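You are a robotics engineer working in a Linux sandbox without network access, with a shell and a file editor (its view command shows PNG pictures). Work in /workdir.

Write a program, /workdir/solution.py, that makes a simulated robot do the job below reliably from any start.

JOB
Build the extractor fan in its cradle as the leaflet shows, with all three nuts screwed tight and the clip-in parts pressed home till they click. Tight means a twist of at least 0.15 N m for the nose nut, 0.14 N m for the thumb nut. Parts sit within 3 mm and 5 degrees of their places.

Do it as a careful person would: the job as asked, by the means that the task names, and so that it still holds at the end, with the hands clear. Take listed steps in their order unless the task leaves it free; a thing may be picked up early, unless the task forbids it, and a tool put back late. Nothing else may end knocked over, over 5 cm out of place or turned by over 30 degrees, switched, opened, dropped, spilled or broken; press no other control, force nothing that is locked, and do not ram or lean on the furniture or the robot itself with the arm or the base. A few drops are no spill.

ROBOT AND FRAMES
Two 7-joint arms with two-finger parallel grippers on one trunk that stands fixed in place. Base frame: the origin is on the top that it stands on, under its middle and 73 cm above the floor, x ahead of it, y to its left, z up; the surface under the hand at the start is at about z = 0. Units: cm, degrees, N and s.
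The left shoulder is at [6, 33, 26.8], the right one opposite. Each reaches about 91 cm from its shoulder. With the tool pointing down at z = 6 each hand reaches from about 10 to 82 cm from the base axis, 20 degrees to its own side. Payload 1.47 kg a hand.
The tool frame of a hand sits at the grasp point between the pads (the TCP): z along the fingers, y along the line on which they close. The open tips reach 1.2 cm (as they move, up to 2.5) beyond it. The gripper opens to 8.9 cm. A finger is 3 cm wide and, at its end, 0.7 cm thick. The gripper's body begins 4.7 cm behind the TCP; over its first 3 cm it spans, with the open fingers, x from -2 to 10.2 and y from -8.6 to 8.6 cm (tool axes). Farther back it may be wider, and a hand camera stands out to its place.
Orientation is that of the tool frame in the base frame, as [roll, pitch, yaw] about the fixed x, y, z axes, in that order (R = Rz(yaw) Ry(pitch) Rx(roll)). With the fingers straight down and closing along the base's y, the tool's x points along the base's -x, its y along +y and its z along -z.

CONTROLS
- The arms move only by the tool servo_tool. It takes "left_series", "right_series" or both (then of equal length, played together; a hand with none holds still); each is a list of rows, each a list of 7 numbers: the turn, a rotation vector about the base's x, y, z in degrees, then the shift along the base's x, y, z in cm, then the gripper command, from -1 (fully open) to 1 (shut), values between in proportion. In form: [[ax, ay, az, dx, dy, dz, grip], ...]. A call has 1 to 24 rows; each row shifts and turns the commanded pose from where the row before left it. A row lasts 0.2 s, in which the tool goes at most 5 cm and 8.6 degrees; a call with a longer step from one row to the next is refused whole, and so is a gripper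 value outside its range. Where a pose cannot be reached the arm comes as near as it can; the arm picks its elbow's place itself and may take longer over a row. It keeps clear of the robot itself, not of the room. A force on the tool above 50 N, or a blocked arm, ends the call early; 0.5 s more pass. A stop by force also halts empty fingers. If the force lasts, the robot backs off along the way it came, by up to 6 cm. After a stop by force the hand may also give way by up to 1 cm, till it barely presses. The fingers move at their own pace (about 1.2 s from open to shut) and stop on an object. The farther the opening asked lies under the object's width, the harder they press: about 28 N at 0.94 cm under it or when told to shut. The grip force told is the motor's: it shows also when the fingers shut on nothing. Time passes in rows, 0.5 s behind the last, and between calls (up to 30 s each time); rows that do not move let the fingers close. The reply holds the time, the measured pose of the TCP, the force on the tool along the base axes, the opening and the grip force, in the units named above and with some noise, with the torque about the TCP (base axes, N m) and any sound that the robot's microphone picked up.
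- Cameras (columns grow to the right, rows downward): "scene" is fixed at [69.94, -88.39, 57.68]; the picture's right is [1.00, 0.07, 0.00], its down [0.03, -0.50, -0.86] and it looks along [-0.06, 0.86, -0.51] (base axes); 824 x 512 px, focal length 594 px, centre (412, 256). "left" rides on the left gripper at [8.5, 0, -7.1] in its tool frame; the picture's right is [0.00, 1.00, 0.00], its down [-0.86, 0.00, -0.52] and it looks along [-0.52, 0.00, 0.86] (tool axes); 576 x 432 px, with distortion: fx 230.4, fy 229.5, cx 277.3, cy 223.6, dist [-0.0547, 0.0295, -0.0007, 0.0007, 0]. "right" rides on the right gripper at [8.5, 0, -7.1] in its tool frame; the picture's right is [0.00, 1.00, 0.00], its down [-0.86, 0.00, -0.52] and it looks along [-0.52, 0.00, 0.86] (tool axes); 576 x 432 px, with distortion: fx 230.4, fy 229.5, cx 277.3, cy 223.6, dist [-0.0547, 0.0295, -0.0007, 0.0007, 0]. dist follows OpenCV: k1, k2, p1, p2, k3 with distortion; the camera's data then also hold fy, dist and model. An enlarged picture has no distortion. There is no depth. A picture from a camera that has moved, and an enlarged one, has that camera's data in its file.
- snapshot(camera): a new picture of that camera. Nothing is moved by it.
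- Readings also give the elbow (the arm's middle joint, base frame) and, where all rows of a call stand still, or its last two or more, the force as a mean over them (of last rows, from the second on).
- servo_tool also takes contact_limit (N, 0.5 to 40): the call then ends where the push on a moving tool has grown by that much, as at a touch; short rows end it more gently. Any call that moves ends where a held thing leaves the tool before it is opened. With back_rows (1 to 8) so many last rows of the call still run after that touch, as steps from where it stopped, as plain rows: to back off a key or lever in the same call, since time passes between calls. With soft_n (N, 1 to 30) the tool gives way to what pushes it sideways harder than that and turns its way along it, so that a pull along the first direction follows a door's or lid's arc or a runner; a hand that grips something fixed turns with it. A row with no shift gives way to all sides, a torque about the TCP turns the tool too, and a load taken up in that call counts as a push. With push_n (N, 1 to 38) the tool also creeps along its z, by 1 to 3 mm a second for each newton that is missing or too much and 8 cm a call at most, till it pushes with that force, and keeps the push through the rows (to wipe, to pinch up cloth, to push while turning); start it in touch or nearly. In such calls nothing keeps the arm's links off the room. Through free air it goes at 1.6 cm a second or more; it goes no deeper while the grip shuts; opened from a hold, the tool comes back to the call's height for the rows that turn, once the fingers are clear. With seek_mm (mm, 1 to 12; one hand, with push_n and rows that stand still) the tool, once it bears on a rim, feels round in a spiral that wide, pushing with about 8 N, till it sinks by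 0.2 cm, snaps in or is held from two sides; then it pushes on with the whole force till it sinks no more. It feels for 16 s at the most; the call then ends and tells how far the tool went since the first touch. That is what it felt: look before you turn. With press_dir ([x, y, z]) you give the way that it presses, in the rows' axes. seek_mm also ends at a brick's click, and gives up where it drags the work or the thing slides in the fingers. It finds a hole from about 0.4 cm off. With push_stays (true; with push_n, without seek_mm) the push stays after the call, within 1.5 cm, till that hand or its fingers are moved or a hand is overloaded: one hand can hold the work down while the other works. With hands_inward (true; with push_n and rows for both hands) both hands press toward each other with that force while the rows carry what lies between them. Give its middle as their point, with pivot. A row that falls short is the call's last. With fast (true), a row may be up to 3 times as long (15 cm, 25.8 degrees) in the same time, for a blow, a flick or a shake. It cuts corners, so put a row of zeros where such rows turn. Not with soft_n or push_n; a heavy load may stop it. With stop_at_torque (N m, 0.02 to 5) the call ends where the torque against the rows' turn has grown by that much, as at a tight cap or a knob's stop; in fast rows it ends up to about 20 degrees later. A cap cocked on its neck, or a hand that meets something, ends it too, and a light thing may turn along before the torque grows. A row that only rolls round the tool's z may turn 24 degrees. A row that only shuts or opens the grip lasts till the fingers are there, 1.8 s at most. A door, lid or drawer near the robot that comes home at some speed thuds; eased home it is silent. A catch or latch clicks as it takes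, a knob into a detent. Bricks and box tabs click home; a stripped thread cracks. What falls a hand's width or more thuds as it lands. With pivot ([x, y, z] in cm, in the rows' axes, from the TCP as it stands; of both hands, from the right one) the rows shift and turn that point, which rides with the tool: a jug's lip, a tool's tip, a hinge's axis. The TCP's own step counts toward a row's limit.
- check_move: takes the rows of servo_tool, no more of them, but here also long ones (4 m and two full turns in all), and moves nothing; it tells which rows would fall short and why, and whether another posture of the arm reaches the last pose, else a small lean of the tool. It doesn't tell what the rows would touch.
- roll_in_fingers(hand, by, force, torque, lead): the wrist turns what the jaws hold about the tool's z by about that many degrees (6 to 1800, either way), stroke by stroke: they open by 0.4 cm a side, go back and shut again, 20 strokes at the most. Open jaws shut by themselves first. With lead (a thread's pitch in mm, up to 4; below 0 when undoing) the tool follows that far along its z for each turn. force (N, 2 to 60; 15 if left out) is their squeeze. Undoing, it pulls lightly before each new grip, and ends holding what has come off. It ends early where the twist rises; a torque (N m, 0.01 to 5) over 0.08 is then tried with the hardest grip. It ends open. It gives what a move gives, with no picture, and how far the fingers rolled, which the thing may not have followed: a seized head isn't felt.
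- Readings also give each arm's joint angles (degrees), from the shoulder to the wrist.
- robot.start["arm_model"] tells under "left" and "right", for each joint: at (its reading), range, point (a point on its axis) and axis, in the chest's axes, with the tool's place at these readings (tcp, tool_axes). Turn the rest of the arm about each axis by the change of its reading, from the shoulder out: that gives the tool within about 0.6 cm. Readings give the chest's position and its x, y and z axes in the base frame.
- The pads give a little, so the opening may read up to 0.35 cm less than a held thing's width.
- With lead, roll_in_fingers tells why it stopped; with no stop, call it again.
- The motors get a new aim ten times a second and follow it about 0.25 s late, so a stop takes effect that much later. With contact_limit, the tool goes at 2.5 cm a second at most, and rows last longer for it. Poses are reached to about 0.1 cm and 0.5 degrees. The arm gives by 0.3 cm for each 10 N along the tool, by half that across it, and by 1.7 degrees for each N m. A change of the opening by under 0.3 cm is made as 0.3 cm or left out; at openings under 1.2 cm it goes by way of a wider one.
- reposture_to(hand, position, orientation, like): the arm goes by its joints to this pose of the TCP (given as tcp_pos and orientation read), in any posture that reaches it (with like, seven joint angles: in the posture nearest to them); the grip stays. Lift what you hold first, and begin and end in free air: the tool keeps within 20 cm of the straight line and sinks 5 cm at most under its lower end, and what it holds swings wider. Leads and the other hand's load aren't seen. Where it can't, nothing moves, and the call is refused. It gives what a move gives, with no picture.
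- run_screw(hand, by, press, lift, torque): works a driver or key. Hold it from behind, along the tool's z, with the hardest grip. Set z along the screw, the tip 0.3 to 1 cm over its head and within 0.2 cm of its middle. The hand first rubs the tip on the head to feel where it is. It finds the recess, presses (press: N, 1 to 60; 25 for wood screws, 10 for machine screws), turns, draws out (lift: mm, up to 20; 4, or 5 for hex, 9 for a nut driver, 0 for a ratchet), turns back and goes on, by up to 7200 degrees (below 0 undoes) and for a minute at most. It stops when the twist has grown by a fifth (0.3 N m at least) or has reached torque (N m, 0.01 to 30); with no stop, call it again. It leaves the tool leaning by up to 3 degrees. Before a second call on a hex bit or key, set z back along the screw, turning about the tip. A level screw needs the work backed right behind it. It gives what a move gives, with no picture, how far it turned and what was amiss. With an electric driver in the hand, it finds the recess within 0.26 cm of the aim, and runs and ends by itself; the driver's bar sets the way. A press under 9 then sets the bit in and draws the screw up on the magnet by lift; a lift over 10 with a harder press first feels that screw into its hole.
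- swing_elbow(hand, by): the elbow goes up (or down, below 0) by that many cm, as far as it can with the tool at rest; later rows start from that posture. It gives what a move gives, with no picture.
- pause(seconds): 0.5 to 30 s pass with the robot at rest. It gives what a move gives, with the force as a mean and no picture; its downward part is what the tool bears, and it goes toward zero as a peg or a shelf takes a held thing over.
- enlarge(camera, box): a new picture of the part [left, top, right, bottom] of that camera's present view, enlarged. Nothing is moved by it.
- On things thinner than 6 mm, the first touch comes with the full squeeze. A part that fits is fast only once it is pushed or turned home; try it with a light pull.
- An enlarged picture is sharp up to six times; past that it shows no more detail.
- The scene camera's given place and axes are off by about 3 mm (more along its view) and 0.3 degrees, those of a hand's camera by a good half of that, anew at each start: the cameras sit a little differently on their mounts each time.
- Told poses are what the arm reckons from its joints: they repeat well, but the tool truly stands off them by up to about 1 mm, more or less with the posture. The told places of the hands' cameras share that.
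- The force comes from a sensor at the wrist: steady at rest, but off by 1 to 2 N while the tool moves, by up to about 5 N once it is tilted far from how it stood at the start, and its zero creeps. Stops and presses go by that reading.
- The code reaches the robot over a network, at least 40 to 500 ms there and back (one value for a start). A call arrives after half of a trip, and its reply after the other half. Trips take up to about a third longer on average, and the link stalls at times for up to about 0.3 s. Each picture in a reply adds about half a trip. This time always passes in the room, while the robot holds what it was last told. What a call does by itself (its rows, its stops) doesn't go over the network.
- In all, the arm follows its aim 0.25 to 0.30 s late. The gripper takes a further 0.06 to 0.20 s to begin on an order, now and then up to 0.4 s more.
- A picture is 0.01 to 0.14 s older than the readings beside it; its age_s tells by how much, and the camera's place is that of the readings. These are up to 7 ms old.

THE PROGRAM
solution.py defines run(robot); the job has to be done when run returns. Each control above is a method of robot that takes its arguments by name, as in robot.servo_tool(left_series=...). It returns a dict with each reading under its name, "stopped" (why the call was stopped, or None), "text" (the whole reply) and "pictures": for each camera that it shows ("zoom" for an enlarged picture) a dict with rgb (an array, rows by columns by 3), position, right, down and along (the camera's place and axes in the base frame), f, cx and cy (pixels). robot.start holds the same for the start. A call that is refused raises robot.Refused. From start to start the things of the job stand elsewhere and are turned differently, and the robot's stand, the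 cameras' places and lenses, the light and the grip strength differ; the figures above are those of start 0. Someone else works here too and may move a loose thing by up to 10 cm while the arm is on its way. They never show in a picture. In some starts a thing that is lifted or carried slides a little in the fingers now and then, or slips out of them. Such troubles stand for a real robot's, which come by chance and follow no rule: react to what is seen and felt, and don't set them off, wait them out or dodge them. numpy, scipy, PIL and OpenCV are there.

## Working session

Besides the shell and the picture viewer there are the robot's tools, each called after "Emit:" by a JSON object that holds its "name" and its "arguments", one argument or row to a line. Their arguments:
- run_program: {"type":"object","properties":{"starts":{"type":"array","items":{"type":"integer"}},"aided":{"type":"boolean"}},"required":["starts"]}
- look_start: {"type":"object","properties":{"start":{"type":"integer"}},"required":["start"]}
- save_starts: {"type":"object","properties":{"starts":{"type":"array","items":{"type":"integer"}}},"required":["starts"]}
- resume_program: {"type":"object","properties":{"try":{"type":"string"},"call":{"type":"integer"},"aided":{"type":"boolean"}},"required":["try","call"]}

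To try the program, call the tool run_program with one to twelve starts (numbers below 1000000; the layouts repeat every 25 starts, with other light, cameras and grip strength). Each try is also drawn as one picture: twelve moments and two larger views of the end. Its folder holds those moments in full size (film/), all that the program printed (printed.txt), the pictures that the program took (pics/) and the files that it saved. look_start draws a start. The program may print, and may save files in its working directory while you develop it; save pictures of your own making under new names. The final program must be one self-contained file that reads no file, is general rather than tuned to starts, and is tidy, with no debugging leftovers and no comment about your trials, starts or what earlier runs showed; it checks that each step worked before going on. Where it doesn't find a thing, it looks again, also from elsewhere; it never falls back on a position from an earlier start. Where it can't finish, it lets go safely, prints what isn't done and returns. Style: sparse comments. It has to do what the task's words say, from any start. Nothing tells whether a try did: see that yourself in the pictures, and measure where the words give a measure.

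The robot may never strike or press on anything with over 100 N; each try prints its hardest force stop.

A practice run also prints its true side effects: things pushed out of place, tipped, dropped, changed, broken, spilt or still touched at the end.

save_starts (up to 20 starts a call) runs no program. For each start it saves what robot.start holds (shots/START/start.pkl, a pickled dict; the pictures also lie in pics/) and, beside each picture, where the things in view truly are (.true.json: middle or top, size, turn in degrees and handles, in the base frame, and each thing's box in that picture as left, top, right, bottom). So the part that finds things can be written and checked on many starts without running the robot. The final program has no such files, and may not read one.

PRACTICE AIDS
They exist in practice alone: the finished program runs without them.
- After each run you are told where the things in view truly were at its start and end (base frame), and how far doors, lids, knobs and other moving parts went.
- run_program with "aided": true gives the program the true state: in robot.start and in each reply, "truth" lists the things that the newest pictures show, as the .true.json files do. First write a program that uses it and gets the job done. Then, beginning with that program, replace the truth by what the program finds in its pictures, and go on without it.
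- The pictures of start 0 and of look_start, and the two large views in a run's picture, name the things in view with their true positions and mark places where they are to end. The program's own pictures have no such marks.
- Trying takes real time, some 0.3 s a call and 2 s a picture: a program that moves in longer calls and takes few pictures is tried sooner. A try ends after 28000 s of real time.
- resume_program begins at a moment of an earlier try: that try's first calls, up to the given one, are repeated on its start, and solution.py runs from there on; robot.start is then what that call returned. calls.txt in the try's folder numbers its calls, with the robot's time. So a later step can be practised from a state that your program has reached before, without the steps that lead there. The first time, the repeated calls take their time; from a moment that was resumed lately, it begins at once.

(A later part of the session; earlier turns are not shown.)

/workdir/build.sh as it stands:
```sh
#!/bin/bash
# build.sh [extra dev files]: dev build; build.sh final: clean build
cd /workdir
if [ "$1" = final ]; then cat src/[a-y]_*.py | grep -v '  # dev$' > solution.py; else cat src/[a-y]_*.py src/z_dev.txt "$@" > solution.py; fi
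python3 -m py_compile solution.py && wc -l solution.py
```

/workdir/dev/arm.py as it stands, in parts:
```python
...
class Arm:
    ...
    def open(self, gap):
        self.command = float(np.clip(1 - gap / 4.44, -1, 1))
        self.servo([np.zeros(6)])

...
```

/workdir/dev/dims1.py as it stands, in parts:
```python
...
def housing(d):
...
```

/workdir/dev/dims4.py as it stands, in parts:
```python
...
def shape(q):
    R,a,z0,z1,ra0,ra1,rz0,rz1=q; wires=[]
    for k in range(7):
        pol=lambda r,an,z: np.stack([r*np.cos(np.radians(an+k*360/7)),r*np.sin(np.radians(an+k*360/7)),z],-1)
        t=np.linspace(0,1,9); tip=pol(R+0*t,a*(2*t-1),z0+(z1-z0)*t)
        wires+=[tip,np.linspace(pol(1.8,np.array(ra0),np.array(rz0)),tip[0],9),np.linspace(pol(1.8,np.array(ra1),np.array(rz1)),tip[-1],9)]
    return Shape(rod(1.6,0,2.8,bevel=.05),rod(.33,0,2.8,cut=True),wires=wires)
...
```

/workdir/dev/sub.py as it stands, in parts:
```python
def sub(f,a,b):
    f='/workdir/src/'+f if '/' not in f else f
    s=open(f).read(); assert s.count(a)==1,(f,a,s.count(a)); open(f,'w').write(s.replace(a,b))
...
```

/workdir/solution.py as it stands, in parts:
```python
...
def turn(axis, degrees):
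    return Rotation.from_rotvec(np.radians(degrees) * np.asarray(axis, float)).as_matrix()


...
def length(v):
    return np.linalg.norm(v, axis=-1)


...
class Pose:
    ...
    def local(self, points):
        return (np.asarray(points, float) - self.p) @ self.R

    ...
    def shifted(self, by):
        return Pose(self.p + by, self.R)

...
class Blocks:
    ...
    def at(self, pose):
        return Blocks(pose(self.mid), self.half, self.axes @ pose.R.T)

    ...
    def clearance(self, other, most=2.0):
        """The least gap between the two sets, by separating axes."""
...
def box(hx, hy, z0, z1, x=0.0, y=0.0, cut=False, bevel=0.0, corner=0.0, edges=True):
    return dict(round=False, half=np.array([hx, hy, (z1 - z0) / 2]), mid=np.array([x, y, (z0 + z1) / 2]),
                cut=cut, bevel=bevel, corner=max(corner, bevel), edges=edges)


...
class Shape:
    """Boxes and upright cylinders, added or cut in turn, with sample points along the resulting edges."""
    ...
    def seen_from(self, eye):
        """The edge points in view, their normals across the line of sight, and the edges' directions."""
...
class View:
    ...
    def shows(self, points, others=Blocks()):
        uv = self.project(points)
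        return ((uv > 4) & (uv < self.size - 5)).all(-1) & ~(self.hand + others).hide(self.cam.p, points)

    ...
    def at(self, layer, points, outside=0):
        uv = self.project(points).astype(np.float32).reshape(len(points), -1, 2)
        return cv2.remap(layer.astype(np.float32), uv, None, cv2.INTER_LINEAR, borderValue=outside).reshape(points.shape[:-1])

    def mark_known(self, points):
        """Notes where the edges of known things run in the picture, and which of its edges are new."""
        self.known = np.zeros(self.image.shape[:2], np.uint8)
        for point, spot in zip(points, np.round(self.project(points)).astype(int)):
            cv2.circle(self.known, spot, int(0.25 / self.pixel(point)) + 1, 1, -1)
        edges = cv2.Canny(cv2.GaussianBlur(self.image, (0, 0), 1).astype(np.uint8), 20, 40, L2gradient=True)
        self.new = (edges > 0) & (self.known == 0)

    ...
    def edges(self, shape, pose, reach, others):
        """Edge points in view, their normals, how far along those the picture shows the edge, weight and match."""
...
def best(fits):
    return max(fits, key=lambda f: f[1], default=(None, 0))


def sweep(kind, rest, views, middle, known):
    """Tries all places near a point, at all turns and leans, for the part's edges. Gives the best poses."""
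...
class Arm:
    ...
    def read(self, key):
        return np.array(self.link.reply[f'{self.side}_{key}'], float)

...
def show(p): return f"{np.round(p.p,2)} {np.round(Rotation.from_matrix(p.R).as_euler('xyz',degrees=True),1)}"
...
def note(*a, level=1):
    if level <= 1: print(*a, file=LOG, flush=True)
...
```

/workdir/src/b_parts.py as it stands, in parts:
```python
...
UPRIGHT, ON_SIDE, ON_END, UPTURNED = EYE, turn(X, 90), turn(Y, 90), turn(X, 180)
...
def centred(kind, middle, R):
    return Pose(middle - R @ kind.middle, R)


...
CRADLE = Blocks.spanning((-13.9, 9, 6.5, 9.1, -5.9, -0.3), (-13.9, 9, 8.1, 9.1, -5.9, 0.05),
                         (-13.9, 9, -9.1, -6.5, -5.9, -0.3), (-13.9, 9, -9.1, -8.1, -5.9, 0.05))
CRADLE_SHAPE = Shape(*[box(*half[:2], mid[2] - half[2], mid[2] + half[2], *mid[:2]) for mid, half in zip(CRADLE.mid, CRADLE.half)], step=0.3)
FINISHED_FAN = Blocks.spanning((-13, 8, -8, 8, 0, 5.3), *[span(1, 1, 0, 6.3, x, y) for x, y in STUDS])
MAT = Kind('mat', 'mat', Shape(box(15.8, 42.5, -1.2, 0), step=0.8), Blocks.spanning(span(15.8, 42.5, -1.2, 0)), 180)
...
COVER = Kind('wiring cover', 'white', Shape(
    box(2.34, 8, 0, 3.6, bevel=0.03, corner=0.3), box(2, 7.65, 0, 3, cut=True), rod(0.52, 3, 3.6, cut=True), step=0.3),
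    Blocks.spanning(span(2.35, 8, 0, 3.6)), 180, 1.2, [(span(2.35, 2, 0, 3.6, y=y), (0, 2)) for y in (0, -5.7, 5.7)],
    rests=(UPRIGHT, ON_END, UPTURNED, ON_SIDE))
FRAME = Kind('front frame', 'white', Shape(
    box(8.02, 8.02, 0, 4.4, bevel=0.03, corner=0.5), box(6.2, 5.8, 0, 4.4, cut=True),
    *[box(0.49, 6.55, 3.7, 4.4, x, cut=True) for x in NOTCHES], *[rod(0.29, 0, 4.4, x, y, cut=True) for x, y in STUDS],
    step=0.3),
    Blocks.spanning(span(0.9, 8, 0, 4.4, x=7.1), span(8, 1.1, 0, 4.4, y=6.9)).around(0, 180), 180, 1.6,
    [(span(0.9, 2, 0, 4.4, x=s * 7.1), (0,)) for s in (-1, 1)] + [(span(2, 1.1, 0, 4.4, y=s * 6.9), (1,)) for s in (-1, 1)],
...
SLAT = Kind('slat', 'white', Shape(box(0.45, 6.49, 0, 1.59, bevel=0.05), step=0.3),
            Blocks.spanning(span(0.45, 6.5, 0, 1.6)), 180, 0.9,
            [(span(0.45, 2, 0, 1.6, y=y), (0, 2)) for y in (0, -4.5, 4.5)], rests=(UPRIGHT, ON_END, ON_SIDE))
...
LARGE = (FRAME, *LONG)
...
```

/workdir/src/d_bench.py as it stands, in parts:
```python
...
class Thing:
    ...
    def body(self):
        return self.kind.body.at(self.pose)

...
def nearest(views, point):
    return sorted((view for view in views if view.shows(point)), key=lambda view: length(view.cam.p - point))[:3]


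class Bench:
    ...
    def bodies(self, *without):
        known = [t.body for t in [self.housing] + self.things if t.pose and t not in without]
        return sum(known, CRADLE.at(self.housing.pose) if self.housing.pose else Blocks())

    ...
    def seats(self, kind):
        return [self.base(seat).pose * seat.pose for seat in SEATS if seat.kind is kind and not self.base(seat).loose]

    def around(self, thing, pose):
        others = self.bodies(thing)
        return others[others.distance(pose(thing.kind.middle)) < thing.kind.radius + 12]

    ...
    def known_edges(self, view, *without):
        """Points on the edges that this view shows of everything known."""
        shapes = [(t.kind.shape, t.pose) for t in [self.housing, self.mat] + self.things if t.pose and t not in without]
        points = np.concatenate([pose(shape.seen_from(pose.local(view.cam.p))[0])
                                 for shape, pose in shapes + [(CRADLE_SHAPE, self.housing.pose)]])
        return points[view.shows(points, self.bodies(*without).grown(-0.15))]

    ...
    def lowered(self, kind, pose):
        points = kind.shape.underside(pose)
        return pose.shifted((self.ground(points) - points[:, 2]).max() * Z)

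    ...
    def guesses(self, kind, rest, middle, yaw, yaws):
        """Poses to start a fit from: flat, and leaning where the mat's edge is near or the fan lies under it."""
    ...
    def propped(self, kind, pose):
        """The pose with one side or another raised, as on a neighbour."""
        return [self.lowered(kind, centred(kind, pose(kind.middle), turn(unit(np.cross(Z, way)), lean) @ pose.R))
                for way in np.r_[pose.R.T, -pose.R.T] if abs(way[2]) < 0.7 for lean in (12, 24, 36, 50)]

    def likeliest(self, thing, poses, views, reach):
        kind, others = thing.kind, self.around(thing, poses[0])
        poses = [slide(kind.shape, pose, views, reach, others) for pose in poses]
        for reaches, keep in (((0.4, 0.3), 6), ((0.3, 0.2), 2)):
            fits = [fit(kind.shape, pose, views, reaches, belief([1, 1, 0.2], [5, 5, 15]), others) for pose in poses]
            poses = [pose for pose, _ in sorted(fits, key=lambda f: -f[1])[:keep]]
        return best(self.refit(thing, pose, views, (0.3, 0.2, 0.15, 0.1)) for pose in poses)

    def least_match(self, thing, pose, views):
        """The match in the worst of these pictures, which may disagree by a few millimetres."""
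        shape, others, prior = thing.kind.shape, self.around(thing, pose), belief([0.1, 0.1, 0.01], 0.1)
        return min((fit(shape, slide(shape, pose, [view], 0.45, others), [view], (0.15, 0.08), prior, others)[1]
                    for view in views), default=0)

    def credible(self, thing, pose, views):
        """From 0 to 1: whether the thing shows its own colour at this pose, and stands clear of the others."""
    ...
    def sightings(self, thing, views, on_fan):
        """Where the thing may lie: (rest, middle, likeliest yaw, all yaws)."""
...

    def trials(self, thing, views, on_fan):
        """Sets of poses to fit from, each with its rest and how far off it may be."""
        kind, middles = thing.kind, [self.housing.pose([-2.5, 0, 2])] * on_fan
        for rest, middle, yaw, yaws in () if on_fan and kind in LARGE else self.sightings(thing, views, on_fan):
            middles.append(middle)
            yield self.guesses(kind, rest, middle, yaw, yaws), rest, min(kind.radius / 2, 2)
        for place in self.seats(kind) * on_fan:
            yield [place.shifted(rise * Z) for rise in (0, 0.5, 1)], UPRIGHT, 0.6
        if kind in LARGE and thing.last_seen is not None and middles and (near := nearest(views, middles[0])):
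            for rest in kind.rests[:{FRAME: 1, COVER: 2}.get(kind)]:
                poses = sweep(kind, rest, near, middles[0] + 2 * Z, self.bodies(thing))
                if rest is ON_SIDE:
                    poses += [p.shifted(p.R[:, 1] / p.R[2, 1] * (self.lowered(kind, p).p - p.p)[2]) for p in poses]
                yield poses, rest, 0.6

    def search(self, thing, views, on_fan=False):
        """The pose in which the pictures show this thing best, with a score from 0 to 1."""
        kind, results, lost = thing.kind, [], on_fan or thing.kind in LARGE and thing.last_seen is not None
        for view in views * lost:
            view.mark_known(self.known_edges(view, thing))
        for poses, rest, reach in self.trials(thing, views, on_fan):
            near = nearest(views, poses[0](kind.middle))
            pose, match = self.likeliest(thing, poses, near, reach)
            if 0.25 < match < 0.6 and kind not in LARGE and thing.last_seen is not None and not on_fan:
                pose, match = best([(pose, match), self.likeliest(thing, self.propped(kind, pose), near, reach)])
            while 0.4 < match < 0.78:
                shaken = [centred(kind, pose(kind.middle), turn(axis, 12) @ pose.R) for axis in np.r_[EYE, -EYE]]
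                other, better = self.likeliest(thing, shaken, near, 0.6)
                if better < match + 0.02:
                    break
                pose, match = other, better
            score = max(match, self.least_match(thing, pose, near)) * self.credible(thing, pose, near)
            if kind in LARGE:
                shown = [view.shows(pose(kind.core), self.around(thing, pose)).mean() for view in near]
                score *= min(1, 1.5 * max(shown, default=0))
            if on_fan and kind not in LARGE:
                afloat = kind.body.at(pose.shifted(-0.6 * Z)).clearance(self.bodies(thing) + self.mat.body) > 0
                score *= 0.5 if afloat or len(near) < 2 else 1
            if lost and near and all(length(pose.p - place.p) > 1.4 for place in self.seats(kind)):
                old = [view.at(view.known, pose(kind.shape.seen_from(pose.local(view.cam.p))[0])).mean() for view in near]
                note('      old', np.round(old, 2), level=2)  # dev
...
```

```bash
cd /workdir && cat src/h_hand.py
```

```text
# ---------------------------------------------------------------- finding, taking and putting down

class Handler(Worker):
    def __init__(self, robot):
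        super().__init__(robot)
        self.planner = None

    def side_views(self, middle, radius, way, margin=1):
        eyes = [middle + (1 + radius / 10) * (16 * Z + 12 * turn(Z, yaw) @ way) for yaw in (20, 200)]
        return [self.view_from(eye, middle + CORNERS * radius * [1, 1, 0.5], margin) for eye in eyes]

    def locate(self, views, on_fan=False):
        """Checks the loose parts that these pictures cover, and looks in them for those that are missing."""
        bench = self.bench
        loose = [thing for thing in bench.things if thing.loose]
        for thing in loose:
            if thing.pose and (near := nearest(views, thing.middle)):
                if bench.refit(thing, thing.pose, near)[1] < 0.45:
                    thing.forget()
        for thing in loose:
            if thing.score < thing.enough:
                pose, score = bench.search(thing, views, on_fan)
                if 0.3 < score < thing.enough:
                    with suppress(Trouble):
                        close = self.side_views(pose(thing.kind.middle), thing.kind.radius + 2, Y)
                        pose, score = bench.search(thing, close, on_fan)
                if score > max(thing.least_score, thing.score):
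                    thing.pose, thing.score = pose, score
                note('found', thing.kind.name, 'on fan' * on_fan, round(score, 2), pose and show(pose))  # dev

    def survey(self, turned=0):
        views = [view for cell in self.cells() for view in self.scan(cell, turned)]
        if not turned:
            self.bench.find_clutter(views)
            for arm in self.arms:
                arm.mind(self.bench.clutter)
        self.locate(views)

    def find_missing(self):
        """Looks where missing parts were last seen, then on the fan and all over the bench, and from other sides."""
        def missing(most=1):
            return [thing for thing in self.bench.things if thing.score < min(thing.enough, most)]
        for thing in missing():
            if thing.last_seen is not None and thing in missing():
                mat = self.bench.mat.pose
                self.locate(self.scan(mat(np.clip(mat.local(thing.last_seen), [-13, -36, 0], [13, 36, 0])), 60))
        for turned, most in ((0, 1), (90, 0.55)):
            if any(thing.last_seen is not None for thing in missing(most)):
                views = self.side_views(self.bench.housing.pose([-2.5, 0, 2]), 9, turn(Z, turned) @ [0, 0.6, 0], 4)
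                self.locate(views, on_fan=True)
            if missing(most):
                self.survey(turned)
        for thing in self.bench.things:
            if thing.pose and thing.score < 1:
                # A find counts as vain until the jaws have had the part.
                thing.score, thing.vain_finds = 1, thing.vain_finds + [thing.middle]

    def confirm(self, thing, views):
        """Brings a loose part's pose up to date from new pictures; tells whether it lay as believed."""
        if not any(view.shows(thing.pose(thing.kind.core), self.bench.bodies(thing)).any() for view in views):
            note('  hidden')  # dev
            return True
        pose, match = self.bench.refit(thing, thing.pose, views)
        note('  confirm', thing.kind.name, round(match, 2), round(self.bench.credible(thing, pose, views), 2), show(pose), np.round(thing.pose.step_to(pose)[:3], 2))  # dev
        score = max(match, self.bench.least_match(thing, pose, views)) * self.bench.credible(thing, pose, views) ** 0.5
        if score < (0.66 if thing.kind in LARGE else 0.45):
            thing.forget()
            raise Trouble(f'the {thing.kind.name} is not where it was')
        if thing.views and not thing.flat:
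            both, better = self.bench.refit(thing, thing.pose, thing.views + views, (0.2, 0.12, 0.08))
            pose = both if better > 0.6 else pose
        if thing.kind in (HOOD, COVER, FRAME, LENS) and not thing.top_known:
            other, better = self.bench.refit(thing, flipped(thing.kind, pose), views)
            note('  flipped', round(better, 2))  # dev
            pose = other if better > match + (0.1 if thing.last_seen is None else 0.03) else pose
            thing.top_known = abs(better - match) > 0.1
        same = length(pose(thing.kind.middle) - thing.middle) < 0.5 and angle(pose.R[2], thing.pose.R[2]) < 8
        thing.pose = pose
        if thing.kind in MARKED:
            end = sum(marked_end(thing.kind, pose, view, self.bench.bodies(thing)) for view in views)
            note('  top', end)  # dev
            if end < 0:
                thing.pose = flipped(thing.kind, pose)
            thing.top_known |= end != 0
            return same and end >= 0
        if thing.kind is SLAT and pose.R[2, 2] < -0.1 and not thing.top_known:
            thing.pose = flipped(SLAT, pose)
        return same

    def inspect(self, thing):
        """A closer look at a part that leans, or whose top is not yet known."""
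        if thing.flat and (thing.top_known or thing.kind not in MARKED) or thing.views:
            return
        axis = thing.pose.R[:, 2]
        views = self.side_views(thing.middle, thing.kind.radius, unit(axis * [1, 1, 0]) if abs(axis[2]) < 0.7 else Y)
        self.confirm(thing, views)
        thing.views = views

    def check_grip(self, arm):
        if not arm.holds:
            raise Trouble(f'the {arm.held.kind.name} is not between the jaws')

    def take(self, arm, thing, grasp):
        """From just behind the grasp pose: closes in, shuts the jaws, and notes how the part then sits in them."""
        tool = thing.pose * grasp.hold
        arm.move(tool.shifted(-2.5 * tool.R[:, 2]), contact_limit=8)
        if not arm.move(tool, 0.5, contact_limit=5):
            if length(arm.pose.p - tool.p) > 0.35:
                arm.shift(-4 * tool.R[:, 2])
                thing.forget()
                raise Trouble(f'the jaws met something on their way to the {thing.kind.name}')
            arm.shift(0.1 * Z)
        elif length(arm.pose.p - tool.p) > 0.12:
            arm.move(tool, contact_limit=5)
        arm.set_gap(0)
        hold, y = thing.pose.inv() * arm.pose, grasp.hold.R[:, 1]
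        hold = hold.nudged(np.r_[y * (y @ (grasp.hold.p - hold.p)), np.cross(hold.R[:, 1], y)])
        arm.held, arm.grasp, thing.views = thing, Grasp(hold, grasp.width, grasp.slack), []
        note('  took', thing.kind.name, arm.side, round(arm.gap, 2), round(grasp.width, 2))  # dev
        self.check_grip(arm)

    def pick(self, arm, thing, grasp):
        # A grasp that comes to nothing is not tried again.
        self.planner.failed.append(thing.pose * grasp.hold)
        arm.set_gap(grasp.opening)
        self.go(arm, self.planner.hover(arm, thing.pose * grasp.hold))
        if not self.confirm(thing, [arm.look(thing.body.corners, 1.0)]):
            return False
        self.take(arm, thing, grasp)
        self.planner.failed, thing.vain_finds = [], []
        hand, others = self.hand(arm), self.bench.bodies(thing)
        way = max((Z, -arm.pose.R[:, 2]), key=lambda way: min(
            hand.at(arm.pose.shifted(k * way)).clearance(others, 0.1) for k in (1, 2.5, 4)))
        arm.shift(4 * way, 1.0, contact_limit=12)
        self.check_grip(arm)
        return True

    def check_hold(self, arm, view):
        """Fits the held part in a picture of its own hand: as it was taken, or as having slid down in the jaws."""
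        self.check_grip(arm)
        thing, tool = arm.held, arm.pose
        shape, believed, axes = thing.kind.shape, tool * arm.grasp.hold.inv(), tool.R.T
        lever = tool([0, 0, 1.8]) - believed.p
        start = slide(shape, believed, [view], 0.25, plane=axes[:2] * [[1], [0.6]])
        firm = belief([0.01 if thing.kind is SLAT else 0.15, 0.1, 0.01], [0.5, 0.5, 0.7], tool.R, lever)
        pose, match = fit(shape, start, [view], (0.15, 0.1, 0.06), firm, anchor=believed)
        slid, slack = [], belief([0.02, 0.1, 0.5], [1.5, 5, 1], tool.R, lever)
        for spin in np.outer([0, -0.15, 0.15, -0.35, 0.35] if match < 0.6 else [0], axes[1]):
            start = believed.nudged(np.r_[np.cross(lever, spin) - 0.5 * Z, spin])
            start = slide(shape, start, [view], 0.9, plane=np.array([0.15 * axes[1], Z]))
            slid.append(fit(shape, start, [view], (0.3, 0.2, 0.15, 0.1, 0.06), slack))
        other, better = best(slid)
        step = believed.step_to(other)
        note('  hold', round(match, 2), held_step(believed, pose, tool), '| slid', round(better, 2), held_step(believed, other, tool))  # dev
        if better > match + 0.08 and (abs(step[2]) > 0.25 or np.degrees(length(step[3:])) * thing.kind.radius > 8):
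            pose, match = other, better
        keep(view, 'hold', thing.kind, pose)  # dev
        if match > 0.35:
            arm.grasp.hold = pose.inv() * tool
        thing.pose = arm.carried

    def let_go(self, arm, slack):
        thing = arm.held
        thing.pose = arm.carried
        arm.set_gap(arm.grasp.width + 2 * slack)
        arm.held = None
        arm.withdraw(self.planner.hover(arm, arm.pose) or arm.pose.shifted(-4 * arm.pose.R[:, 2]))
        return thing

    def put_down(self, arm, place):
        thing, planned, taken = arm.held, place * arm.grasp.hold, self.planner.taken
        # The spot stays barred if the part cannot be put down there.
        self.planner.taken = taken + thing.kind.body.at(place)
        self.go(arm, self.reachable(arm, planned, planned.p[2] + 3) or planned)
        self.check_hold(arm, arm.look(arm.carried(thing.kind.body.corners)))
        tool = place * arm.grasp.hold
        if arm.solve(tool) is None or PALM.at(tool).clearance(self.bench.obstacles(thing)) < 0.2:
            tool = planned
        if not arm.move(tool.shifted(0.6 * Z), contact_limit=5) and arm.pose.p[2] > tool.p[2] + 1:
            arm.shift(5 * Z)
            raise Trouble('the spot is not bare')
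        arm.move(tool.shifted(-0.6 * Z), 0.15, contact_limit=3)
        note('  down', np.round(arm.pose.p - tool.p, 2))  # dev
        if length(arm.pose.p - tool.p) > 1.5:
            raise Trouble(f'the {thing.kind.name} has not come down on the mat')
        self.planner.taken = taken
        self.let_go(arm, 0.6)
        thing.pose = self.bench.levelled(thing.kind, thing.pose, 35) or thing.pose
        self.confirm(thing, [arm.look(thing.body.corners, 1.0)])

    def put_down_anyhow(self, arm):
        thing = arm.held
        thing.pose = arm.carried
        for side in (Z, rest_side(thing.kind, thing.pose.R[2])):
            for place in self.planner.places(arm, thing, arm.grasp, side):
                return self.put_down(arm, place)
        upright = turn(Z, 150 * arm.sign) @ DOWN @ arm.grasp.hold.R.T
        for spot in self.planner.spots(thing):
            return self.put_down(arm, self.bench.lowered(thing.kind, centred(thing.kind, spot, upright)))
        raise Trouble(f'there is no room to put the {thing.kind.name} down')

    def shift_part(self, thing, arm, grasp, place):
        if self.pick(arm, thing, grasp):
            self.put_down(arm, place)

    def shove(self, thing, arm, tool, shift):
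        back = -4 * tool.R[:, 2]
        arm.set_gap(0)
        self.go(arm, tool.shifted(back))
        if arm.move(tool, 0.5, contact_limit=5):
            arm.shift(shift, 0.5, contact_limit=8)
            note('  shoved', np.round(arm.pose.p - tool.p, 1), 'of', np.round(shift, 1))  # dev
            thing.pose = thing.pose.shifted(arm.pose.p - tool.p)
            arm.shift(-0.5 * unit(shift))
        arm.shift(back, contact_limit=8)
```

```bash
cd /workdir && cat src/i_build.py; cat src/z_dev.txt
```

```text
# ---------------------------------------------------------------- putting together

def persist(step, tries):
    """Runs a step till it gets through without trouble."""
    for _ in range(tries - 1):
        try:
            return step()
        except Trouble:
            note('TROUBLE', sys.exc_info()[1])  # dev
            continue
    return step()


class Builder(Handler):
    def __init__(self, robot):
        super().__init__(robot)
        self.todo = list(SEATS)

    def sight_base(self, seat, views, pose=None, depth=0.1):
        """Where this hand sees the part that bears the seat."""
        base = self.bench.base(seat)
        seen, match = fit(base.kind.shape, pose or base.pose, views, (0.3, 0.2, 0.12, 0.08, 0.06),
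                          belief([0.15, 0.15, depth], [0.15, 0.15, 0.4]), self.bench.bodies(base))
        note('  base', round(match, 2), np.round((seen * seat.pose).p - (base.pose * seat.pose).p, 2), np.round(np.degrees(base.pose.step_to(seen)[3:]), 2))  # dev
        keep(views[-1], 'base', base.kind, seen, self.bench.bodies(base))  # dev
        return seen if match > 0.35 else pose or base.pose

    def insert(self, arm, seat, turned):
        """Brings the held part past the mouth of its seat, and gives its place as this hand sees it."""
        thing, base, offset = arm.held, self.bench.base(seat), seat.pose * turned

        def tool(height):
            return (seen * offset).shifted(height * Z) * arm.grasp.hold

        def height():
            return arm.pose.p[2] - tool(0).p[2]

        def inside():
            mouth = min(seat.entry, 1) - 0.14 if seat.fix == 'click' else seat.entry - 0.25
            return height() < mouth or self.link.clicks > clicks

        def close_up():
            points = np.r_[arm.carried(thing.kind.body.corners), (seen * offset)(thing.kind.body.corners)]
            return arm.look(points, 1.0)
        seen, clicks = base.pose, self.link.clicks
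        self.go(arm, self.reachable(arm, tool(seat.clear + 1.5), 0) or tool(seat.clear + 0.5))
        view = close_up()
        self.check_hold(arm, view)
        wide = arm.look(base.body.corners)
        seen = self.sight_base(seat, [wide, view])
        if PALM.at(tool(0)).clearance(self.bench.obstacles(thing)) < 0.2 or arm.solve(tool(0)) is None or \
                fingers(arm.gap).at(tool(0)).clearance(self.bench.bodies(thing)) < -0.15:
            raise Trouble(f'the {thing.kind.name} has slid too far in the jaws')
        arm.move(tool(seat.clear + 0.4), contact_limit=10)
        for attempt in range(5):
            if not arm.move(tool(seat.entry + 0.25), 0.5, contact_limit=6) and height() > seat.entry + 0.5:
                break
            arm.settle(tool(seat.entry + 0.25))
            arm.tare()
            arm.shift(-(seat.entry + 0.5) * Z, 0.15, contact_limit=4)
            note('  lowered', round(height(), 2), 'of', seat.entry, np.round((arm.pose.p - tool(0).p)[:2], 2), np.round(arm.force, 1), arm.read('wrist_torque'))  # dev
            self.check_grip(arm)
            touch = height()
            if not inside() and seat.fix == 'click':
                for force in (5, 11):
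                    if not inside():
                        self.push(arm, force)
                    if not inside() and seat.kind in LONG:
                        self.wiggle(arm)
                arm.relax()
                note('  firmer', round(height(), 2), np.round((arm.pose.p - tool(0).p)[:2], 2), np.round(arm.force, 1))  # dev
            if not inside() and attempt:
                arm.servo([STILL] * 2, push_n=10, seek_mm=1 + attempt)
                note('  sought', round(height(), 2), np.round((arm.pose.p - tool(0).p)[:2], 2), self.link.reply['stopped'])  # dev
            if inside():
                return seen * offset
            arm.shift(0.3 * Z)
            note('  lifted', round(height(), 2), np.round(arm.force, 1))  # dev
            if seat.fix == 'screw' and arm.force[2] < -2.5:
                # The thread has it already.
                arm.shift(-0.3 * Z)
                return seen * offset
            # A touch above the rim means that the part hangs lower in the jaws than believed.
            arm.grasp.hold = arm.grasp.hold.shifted(np.clip(touch - seat.entry, 0, 0.3) * Z)
            view = close_up()
            self.check_hold(arm, view)
            seen = self.sight_base(seat, [view], seen, 0.01)
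        arm.move(tool(seat.clear + 1.5))
        if seat.fix == 'screw' and thing.last_seen is not None:
            # A nut looks much the same from both ends, and this one may have landed upside down.
            arm.grasp.hold = flipped(thing.kind, arm.carried).inv() * arm.pose
        raise Trouble(f'the {thing.kind.name} does not go in')

    def push(self, arm, most):
        """From a touch, pushes down in stages till a click or this force. The arm gives sideways, which is made good."""
        start, inward, clicks = arm.pose.p, unit((arm.shoulder - arm.pose.p) * [1, 1, 0]), self.link.clicks
        for _ in range(10):
            depth, slant = min(0.5, (most - arm.force[2]) / 16), np.clip(0.1 + arm.force[2] / 25, 0.1, 0.35)
            if depth < 0.1 or self.link.clicks > clicks:
                break
            arm.shift(depth * (slant * inward - Z) + (start - arm.pose.p + arm.force / 45) * [1, 1, 0], 0.15)
            note('   pushed', most, np.round(arm.pose.p, 2), np.round(arm.force, 1), arm.read('wrist_torque'))  # dev

    def wiggle(self, arm):
        """Works a long part to and fro under load, so that an end on the rim drops in."""
        moves = (np.r_[0, 0, 0, 0.15 * arm.pose.R[:, 0]], np.r_[0.6 * Z, 0, 0, 0])
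        arm.servo([k * move for move in moves for k in (1, 1, 0, -1, -1, -1, -1, 0, 1, 1)])
        note('   wiggled', np.round(arm.pose.p, 2), np.round(arm.force, 1), arm.read('wrist_torque'))  # dev

    def press(self, arm, thing, along):
        """Presses a part home with the fingertips, that far along its y from its middle."""
        gap = 2.0 if thing.kind is HOOD else 0.0
        spot = thing.middle + along * thing.pose.R[:, 1]
        tool = Pose([*spot[:2], thing.body.corners[:, 2].max() + tip_reach(gap)], arm.pose.R)
        arm.set_gap(gap)
        arm.move(tool.shifted(1.5 * Z), contact_limit=10)
        arm.tare()
        arm.move(tool.shifted(-0.3 * Z), 0.2, contact_limit=4)
        note('  pressing', np.round(arm.pose.p - tool.p, 2))  # dev
        # A part that is jammed high up would give way with a blow under the full force.
        self.push(arm, 46 if arm.pose.p[2] < tool.p[2] + 0.7 else 20)
        arm.relax()
        note('  relaxed', np.round(arm.pose.p, 2), np.round(arm.force, 1))  # dev
        arm.withdraw(tool.shifted(6 * Z))

    def screw(self, arm, place):
        """Runs a nut down in long strokes, then tightens it with the hardest grip."""
        height, lowest = arm.pose.p[2] - 0.05, (place * arm.grasp.hold).p[2]
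        arm.shift(-0.1 * Z)
        for _ in range(22):
            rows = int((arm.sign * arm.read('joint angles')[6] + 120) // 20)
            free = arm.servo([[0, 0, -20, 0, 0, -PITCH / 18]] * rows, stop_at_torque=0.1)
            note('  stroke', rows, np.round(arm.carried.p - place.p, 2), arm.read('ft_force'), arm.read('wrist_torque'))  # dev
            self.check_grip(arm)
            if free:
                height = max(height - rows * PITCH / 18, lowest - 0.05)
            else:
                reply = self.link.call('roll_in_fingers', hand=arm.side, by=180, force=15, torque=TIGHT, lead=10 * PITCH)
                note('  roll', np.round(arm.carried.p - place.p, 2), reply['stopped'])  # dev
                if 'torque asked' in (reply['stopped'] or ''):
                    return
            arm.set_gap(arm.grasp.width + 0.8)
            arm.servo([[0, 0, 24, 0, 0, 0]] * int((120 - arm.sign * arm.read('joint angles')[6]) // 24))
            arm.settle(Pose([*place.p[:2], height], turn(Z, Pose(R=arm.pose.R @ DOWN).yaw) @ DOWN))
            arm.set_gap(0)
        raise Trouble(f'the {arm.held.kind.name} does not get tight')

    def sight(self, arm, thing):
        """A fitted part's pose as a new picture shows it, and how well that matches."""
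        view, others = arm.look(thing.body.corners, 1.0), self.bench.bodies(thing)
        shape, reaches = thing.kind.shape, (0.3, 0.2, 0.12, 0.08)
        starts = [thing.pose.nudged(np.r_[0, 0, 0, lean * arm.pose.R[:, 0]]) for lean in np.radians([0, 5, -5])]
        pose, match = best(fit(shape, start, [view], reaches, belief([0.07, 0.07, 0.15], [6, 6, 3]), others, thing.pose)
                           for start in starts)
        if match < 0.7 and thing.kind.radius < 4:
            starts = [Pose(thing.pose.p + 0.45 * Z, turn(turn(Z, yaw) @ X, lean) @ thing.pose.R)
                      for yaw, lean in [(0, 0), *product(range(0, 360, 45), (15, 30))]]
            other, better = best(fit(shape, slide(shape, start, [view], 0.4, others), [view], reaches,
                                     belief([0.2, 0.2, 0.15], [10, 10, 3]), others) for start in starts)
            note('  leaning', round(match, 2), round(better, 2), show(other))  # dev
            pose, match = (other, better) if better > match + 0.2 else (pose, match)
        note('  verify', round(match, 2), np.round(pose.p - thing.pose.p, 2), np.round(np.degrees(thing.pose.step_to(pose)[3:]) @ arm.pose.R, 1), true_state(self.link.reply, thing))  # dev
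        keep(view, 'verify', thing.kind, pose, others)  # dev
        return pose, match

    def verify(self, arm, thing, proud):
        """Checks that the part stands at its place, no more than that much too high."""
        pose, match = self.sight(arm, thing)
        error = pose.p - thing.pose.p
        if match < 0.45:
            thing.forget()
        elif length(error[:2]) > 0.3 or error[2] > proud or pose.tilt > 12:
            thing.pose = pose
        else:
            return
        raise Trouble(f'the {thing.kind.name} does not sit in its place')

    def leans(self, arm, thing):
        pose, match = self.sight(arm, thing)
        return match > 0.5 and abs(np.degrees(turn_between(thing.pose.R, pose.R) @ arm.pose.R[:, 0])) > 3

    def regrip(self, arm, thing):
        """Shuts the jaws on a part in its seat once more, which sets it upright."""
        tool = thing.pose * arm.grasp.hold
        arm.set_gap(arm.grasp.width + 0.8)
        arm.move(tool.shifted(4 * Z))
        arm.tare()
        if not arm.move(tool, 0.5, contact_limit=5) and arm.pose.p[2] > tool.p[2] + 0.4:
            arm.withdraw(tool.shifted(6 * Z))
            return False
        arm.set_gap(0)
        arm.held = thing
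        return True

    def clip(self, arm, seat, place, clicks):
        """Pushes a part home in the jaws, then with the fingertips, till it has clicked and stands upright."""
        def clicked():
            return self.link.clicks > clicks
        thing = arm.held
        for attempt in range(3):
            if attempt and not clicked():
                arm.shift(0.35 * Z)
                arm.shift(-Z, 0.15, contact_limit=4)
            for force in (12, 20 if seat.kind in MARKED else 26):
                if not clicked():
                    self.push(arm, force)
                if not clicked() and seat.kind in LONG and force == 12:
                    self.wiggle(arm)
            # Opened under load, the jaws would lunge and drag the part along.
            arm.relax()
            note('  relaxed', np.round(arm.pose.p, 2), np.round(arm.force, 1))  # dev
            self.let_go(arm, 0.25).pose = place
            for along in {SLAT: [0], COVER: [0, 4, -4]}.get(seat.kind, [0, 0]):
                if not clicked():
                    self.verify(arm, thing, seat.entry)
                    self.press(arm, thing, along)
            if seat.kind is SLAT and not clicked():
                # A slat looks the same from both edges, but only one of them clips in.
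                thing.pose, thing.top_known = flipped(SLAT, thing.pose), True
                break
            if clicked() and not self.leans(arm, thing) or attempt == 2 or not self.regrip(arm, thing):
                break
        if not clicked():
            raise Trouble(f'the {thing.kind.name} has not clicked')

    def fasten(self, arm, seat, turned):
        thing, clicks = arm.held, self.link.clicks
        place = self.insert(arm, seat, turned)
        if seat.fix == 'click':
            self.clip(arm, seat, place, clicks)
        else:
            if seat.fix == 'screw':
                self.screw(arm, place)
            else:
                arm.move((place * arm.grasp.hold).shifted(-0.7 * Z), 0.15, contact_limit=8)
            self.let_go(arm, 0.25).pose = place
            self.verify(arm, thing, 0.25)
        thing.loose = False

    def mount(self, seat):
        for _ in range(10):
            things = [t for t in self.bench.things if t.kind is seat.kind and t.loose and t.pose]
            if not things:
                raise Trouble(f'the {seat.kind.name} is not to be seen')
            thing = min(things, key=lambda t: (t.middle[2] < PLATE_HEIGHT, not t.top_known, t.pose.tilt // 10,
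                                               t.middle[0] * (-1 if seat.pose.p[0] > 6 else 1)))
            self.inspect(thing)
            move = self.planner.next_move(thing, seat)
            if not move:
                if push := self.planner.shove(thing):
                    self.shove(thing, *push)
                self.planner.failed = []
                thing.forget()
                raise Trouble(f'no hand gets at the {seat.kind.name}')
            part, arm, grasp, place = move
            note(f"t={self.link.reply['time_s']:.0f}", part.kind.name, arm.side, 'slack', grasp.slack, 'lean', round(angle((part.pose * grasp.hold).R[:, 2], -Z)), '->', show(place) if isinstance(place, Pose) else place)  # dev
            if place is not None:
                self.shift_part(*move)
                continue
            turned = self.planner.seatings(arm, thing, seat, grasp)[0]
            if self.pick(arm, thing, grasp):
                return self.fasten(arm, seat, turned)
        raise Trouble(f'the {seat.kind.name} cannot be brought to its seat')

    def empty_hands(self):
        for arm in self.arms:
            if arm.held:
                arm.set_gap(0)
                if arm.holds:
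                    self.put_down_anyhow(arm)
                else:
                    self.let_go(arm, 0.6).forget()

    def next_step(self):
        self.empty_hands()
        self.find_missing()
        if self.todo[0].kind is COVER:
            self.clear_surroundings()
        self.mount(self.todo[0])
        self.todo.pop(0)

    def build(self):
        if self.planner: return self.build_on()  # dev
        persist(self.find_station, 3)
        self.planner = Planner(self.bench, self.arms)
        persist(self.survey, 3)
        self.build_on()  # dev
    def build_on(self):  # dev
        while self.todo:
            checkpoint(self)  # dev
            persist(self.next_step, 10)

    def clear_surroundings(self):
        """Moves aside what the fan would shield from the hands once it is taller."""
        for thing in self.bench.things:
            if thing.loose and thing.pose and thing.kind not in (COVER, FRAME) and self.planner.hemmed_in(thing):
                if move := self.planner.aside(thing, self.planner.taken):
                    self.shift_part(*move)

    def finish(self):
        for _ in range(3 if self.bench.mat.pose else 0):
            try:
                self.empty_hands()
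                for arm in self.arms:
                    self.park(arm)
                return
            except Trouble as trouble:
                print(f'While letting go: {trouble}.')


def run(robot):
    builder = Builder(robot)
    builder = resumed(builder)  # dev
    try:
        builder.build()
    except Trouble as trouble:
        print(f'Stopped: {trouble}. Not fitted:', ', '.join(seat.kind.name for seat in builder.todo))
    finally:
        builder.finish()


# ---- dev hooks
import pickle, time, sys, os, json
np.set_printoptions(precision=2, suppress=True, linewidth=170)
CFG = json.load(open('/workdir/dev/cfg.json')) if os.path.exists('/workdir/dev/cfg.json') else {}
import warnings; warnings.filterwarnings('ignore', 'Gimbal')
def show(p): return f"{np.round(p.p,2)} {np.round(Rotation.from_matrix(p.R).as_euler('xyz',degrees=True),1)}"
LOG = open('log.txt', 'w'); CALLS = [0]; KEPT = [0]
def note(*a, level=1):
    if level <= 1: print(*a, file=LOG, flush=True)
def note_call(name, arguments, reply, heard):
    CALLS[0] += 1
    s = reply.get('stopped')
    if s and name != 'enlarge' and 'as much as was asked' not in s and 'amount asked' not in s: note('    stopped:', name, s[:130])
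    if heard: note('   ', heard)
def held_step(a, b, tool):
    g = a.local(tool([0, 0, 1.8]))
    return f"{np.round((b(g)-a(g))@tool.R,2)} {np.round(np.degrees(turn_between(a.R,b.R))@tool.R,1)}"
def keep(view, what, kind, pose, others=Blocks()):
    im = view.image.astype(np.uint8)[:, :, ::-1].copy()
    P, N, d, _, w = view.edges(kind.shape, pose, 0.08, others)
    for p, ww in zip(view.project(P), w):
        cv2.circle(im, (int(round(p[0]*16)), int(round(p[1]*16))), 20, (0, 255, 0) if ww > 0.4 else (0, 0, 255), -1, cv2.LINE_AA, 4)
    KEPT[0] += 1; cv2.imwrite(f'k{KEPT[0]:03d}_{what}_{kind.name.split()[-1]}.jpg', im, [1, 80])
    LOG.write(f'  [k{KEPT[0]}]\n') if CFG.get('marks') else 0
def pack(v): return dict(rgb=v.image.astype(np.uint8), position=v.cam.p, right=v.cam.R[:,0], down=v.cam.R[:,1], along=v.cam.R[:,2], f=v.f[0], fy=v.f[1], cx=v.centre[0]+.5, cy=v.centre[1]+.5, hand=(v.hand.mid, v.hand.half, v.hand.axes))
def checkpoint(b):
    P = lambda p: p and (p.p, p.R)
    B = lambda k: (k.mid, k.half, k.axes)
    start = b.link.robot.start
    state = dict(n=SEATS.index(b.todo[0]), calls=CALLS[0], housing=P(b.bench.housing.pose), clutter=B(b.bench.clutter),
                 things=[(P(t.pose), t.loose, t.top_known) for t in b.bench.things],
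                 arms=[(a.offset, P(a.skew), a.command) for a in b.arms],
                 start=FIRST[0] or {k: v for k, v in start.items()})
    pickle.dump(state, open(f"ck{state['n']:02d}.pkl", 'wb'))
    note(f"== step {state['n']} {b.todo[0].kind.name} call {CALLS[0]} t={b.link.reply['time_s']:.0f}")
    if state['n'] >= CFG.get('stop', 99): raise Trouble('dev stop')
FIRST = [None]
_Builder = Builder
def Builder(robot):
    return _Builder(robot) if robot.start['time_s'] < 1 else robot
def resumed(b):
    if isinstance(b, _Builder):
        if 'only' in CFG: b.todo = [SEATS[i] for i in CFG['only']]
        return b
    robot = b; state = pickle.load(open(CFG['resume'], 'rb'))
    class Proxy:
        start = state['start']
        def __getattr__(self, k): return getattr(robot, k)
    b = _Builder(Proxy()); FIRST[0] = state['start']; CALLS[0] = state['calls']
    b.link.reply = {**state['start'], **robot.start}
    b.link.call('pause', seconds=0.5)
    b.bench.housing.pose = Pose(*state['housing']); b.bench.mat.pose = b.bench.housing.pose * MAT_UNDER_HOUSING
    b.bench.clutter = Blocks(*state['clutter'])
    for t, (p, loose, top) in zip(b.bench.things, state['things']): t.pose, t.loose, t.top_known, t.score = p and Pose(*p), loose, top, float(bool(p))
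    for a, (o, s, c) in zip(b.arms, state['arms']): a.offset, a.skew, a.command = o, Pose(*s), c
    for a in b.arms: a.mind(b.bench.clutter)
    b.planner = Planner(b.bench, b.arms); b.todo = [SEATS[i] for i in CFG.get('only', range(len(SEATS))) if i >= state['n']]
    return b
def true_state(reply, thing):
    T = [t for t in reply.get('truth') or [] if length(np.array(t['centre']) - thing.middle) < 2.5 and thing.kind.name.split()[-1] in t['name']]
    return ' '.join(f"TRUE {t['centre']} yaw {t['yaw']} tilt {t['tilt']}" for t in sorted(T, key=lambda t: length(np.array(t['centre']) - thing.middle))[:1])
```

```bash
cd /workdir && cp -r src dev/src_pre_tidy && echo '{}' > dev/cfg.json && cat dev/sub.py && python3 - <<'EOF'
exec(open('/workdir/dev/sub.py').read())
sub('src/b_parts.py', """CRADLE_SHAPE = Shape(*[box(*half[:2], mid[2] - half[2], mid[2] + half[2], *mid[:2]) for mid, half in zip(CRADLE.mid, CRADLE.half)], step=0.3)
""", """CRADLE_SHAPE = Shape(*[box(hx, hy, z - hz, z + hz, x, y) for (x, y, z), (hx, hy, hz) in zip(CRADLE.mid, CRADLE.half)],
                     step=0.3)
""")
s = open('src/d_bench.py').read()
i = s.index('    def trials(self, thing, views, on_fan):')
new = '''    def trials(self, thing, views, on_fan):
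        """Sets of poses to fit from, each with its rest and how far off it may be."""
        kind, middles = thing.kind, [self.housing.pose([-2.5, 0, 2])] if on_fan else []
        if not (on_fan and kind in LARGE):
            for rest, middle, yaw, yaws in self.sightings(thing, views, on_fan):
                middles.append(middle)
                yield self.guesses(kind, rest, middle, yaw, yaws), rest, min(kind.radius / 2, 2)
        if on_fan:
            for place in self.seats(kind):
                yield [place.shifted(rise * Z) for rise in (0, 0.5, 1)], UPRIGHT, 0.6
        if kind in LARGE and thing.last_seen is not None and middles and (near := nearest(views, middles[0])):
            for rest in kind.rests[:{FRAME: 1, COVER: 2}.get(kind)]:
                poses = sweep(kind, rest, near, middles[0] + 2 * Z, self.bodies(thing))
                if rest is ON_SIDE:
                    poses += [p.shifted(p.R[:, 1] / p.R[2, 1] * (self.lowered(kind, p).p - p.p)[2]) for p in poses]
                yield poses, rest, 0.6

    def improved(self, thing, pose, match, views):
        """Turns a middling fit this way and that for as long as it gets better."""
        while 0.4 < match < 0.78:
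            middle = pose(thing.kind.middle)
            turned = [centred(thing.kind, middle, turn(axis, 12) @ pose.R) for axis in np.r_[EYE, -EYE]]
            other, better = self.likeliest(thing, turned, views, 0.6)
            if better < match + 0.02:
                break
            pose, match = other, better
        return pose, match

    def plausible(self, thing, pose, views, on_fan, lost):
        """From 0 to 1: whether a find is in view, has something under it, and has edges of its own."""
        kind, factor = thing.kind, self.credible(thing, pose, views)
        if kind in LARGE:
            shown = [view.shows(pose(kind.core), self.around(thing, pose)).mean() for view in views]
            factor *= min(1, 1.5 * max(shown, default=0))
        elif on_fan:
            afloat = kind.body.at(pose.shifted(-0.6 * Z)).clearance(self.bodies(thing) + self.mat.body) > 0
            factor *= 0.5 if afloat or len(views) < 2 else 1
        if lost and views and all(length(pose.p - place.p) > 1.4 for place in self.seats(kind)):
            borrowed = [view.at(view.known, pose(kind.shape.seen_from(pose.local(view.cam.p))[0])) for view in views]
            factor *= min(1, 1.35 - np.mean([edges.mean() for edges in borrowed]))
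        return factor

    def search(self, thing, views, on_fan=False):
        """The pose in which the pictures show this thing best, with a score from 0 to 1."""
        kind, results, moved = thing.kind, [], thing.last_seen is not None
        lost = on_fan or moved and kind in LARGE
        if lost:
            for view in views:
                view.mark_known(self.known_edges(view, thing))
        for poses, rest, reach in self.trials(thing, views, on_fan):
            near = nearest(views, poses[0](kind.middle))
            pose, match = self.likeliest(thing, poses, near, reach)
            if 0.25 < match < 0.6 and moved and not lost:
                pose, match = best([(pose, match), self.likeliest(thing, self.propped(kind, pose), near, reach)])
            pose, match = self.improved(thing, pose, match, near)
            score = max(match, self.least_match(thing, pose, near)) * self.plausible(thing, pose, near, on_fan, lost)
            if rest is not kind.rests[0] and kind is not SLAT:
                score *= 0.95 if moved else 0.88
            in_vain = sum(length(pose(kind.middle) - middle) < 0.7 for middle in thing.vain_finds)
            results.append((pose, score - max(score - thing.least_score, 0) * (1 - 0.65 ** in_vain)))
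            note('   ', kind.name, round(match, 2), round(results[-1][1], 2), show(pose), level=2)  # dev
            if results[-1][1] > 0.8:
                break
        return best(results)
'''
open('src/d_bench.py','w').write(s[:i]+new)
EOF
./build.sh final; awk 'length > 120 {print FILENAME":"FNR": "length}' solution.py | wc -l;  awk 'length > 120 {print FNR": "length": "$0}' solution.py
```

```text
def sub(f,a,b):
    f='/workdir/src/'+f if '/' not in f else f
    s=open(f).read(); assert s.count(a)==1,(f,a,s.count(a)); open(f,'w').write(s.replace(a,b))
def cut(f,a,b,new):
    """replace from the start of a up to the start of b (b None: end of file)"""
    f='/workdir/src/'+f if '/' not in f else f
    s=open(f).read(); assert s.count(a)==1,(f,a,s.count(a)); i=s.index(a); j=s.index(b,i+1) if b else len(s)
    open(f,'w').write(s[:i]+new+s[j:])
1991 solution.py
21
328: 124:     [(span(0.9, 2, 0, 4.4, x=s * 7.1), (0,)) for s in (-1, 1)] + [(span(2, 1.1, 0, 4.4, y=s * 6.9), (1,)) for s in (-1, 1)],
336: 122: KIT = [FRAME, COVER, *[SLAT] * 5, IMPELLER, HOOD, NOSE_NUT, MOTOR, THUMB_NUT, THUMB_NUT, TERMINAL, CAPACITOR, TIMER, LENS]
342: 121:     """A part's place in the frame of its base. It meets the base at the height entry over that, and is free at clear."""
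448: 126:         return cv2.remap(layer.astype(np.float32), uv, None, cv2.INTER_LINEAR, borderValue=outside).reshape(points.shape[:-1])
492: 122:     """Information matrix for a pose that is known to these spreads (cm, degrees) along the axes R, at the lever's end."""
518: 121:             H, g, match = H + ((J - swell).T * weight) @ J, g + ((J - swell).T * weight) @ offset, match + list(matching)
752: 122:                 results.append(fit(HOUSING.shape, pose, views, (0.8, 0.6, 0.4, 0.3), belief([2, 2, 0.05], [0.3, 0.3, 5])))
770: 124:                           for way in [out] + own for lean in ((12,) if kind.spin % 90 or kind.radius > 6 else (15, 30, 45))]
795: 125:         others, solid = self.around(thing, pose) + board, self.bodies(thing, *[t for t in self.things if t.kind is IMPELLER])
1026: 123:         return Blocks((elbow + wrist) / 2, [length(wrist - elbow) / 2 + 5, 6, 6], [along, across, np.cross(along, across)])
1150: 123:                 a = now if now.p[2] >= height else self.reachable(arm, now, height) or now.shifted((height - now.p[2]) * Z)
1196: 123:                 pose, match = bench.find_housing([View(self.link.call('snapshot', camera=arm.side)['pictures'][arm.side])])
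1224: 123:         return [self.bench.mat.pose([x, y, 0]) for x, y in ((-13, -31), (10, -31), (10, 0), (-13, 0), (-13, 31), (10, 31))]
1257: 123:             for handle, y, width in closings(kind, Z) if width < narrowest + 1 and (kind is FRAME or not handle.mid[0, 1])]
1283: 121:                 if area > min(0.5, 2 * ha * hb) and (kind.radius < 4 or PALM.at(grasp.hold).clearance(kind.body) > 0.05):
1363: 122:         """Picks that bring the part nearer its seat, each with the side that is up after it; None for the seat itself."""
1416: 125:         return thing.body.clearance(self.taken, 12) < 12 and not any(self.relocations(thing, self.scene(thing) + self.taken))
1445: 123:             gaps = {t: t.body.clearance(thing.body, 6) for t in self.bench.things if t.loose and t.pose and t is not thing}
1476: 123:         along = unit(thing.pose.R[:, 1 if abs(up[1]) < 0.7 else 0] * [1, 1, 0]) if kind in LONG else bench.mat.pose.R[:, 0]
1783: 121:         """From a touch, pushes down in stages till a click or this force. The arm gives sideways, which is made good."""
1821: 121:                 reply = self.link.call('roll_in_fingers', hand=arm.side, by=180, force=15, torque=TIGHT, lead=10 * PITCH)
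```

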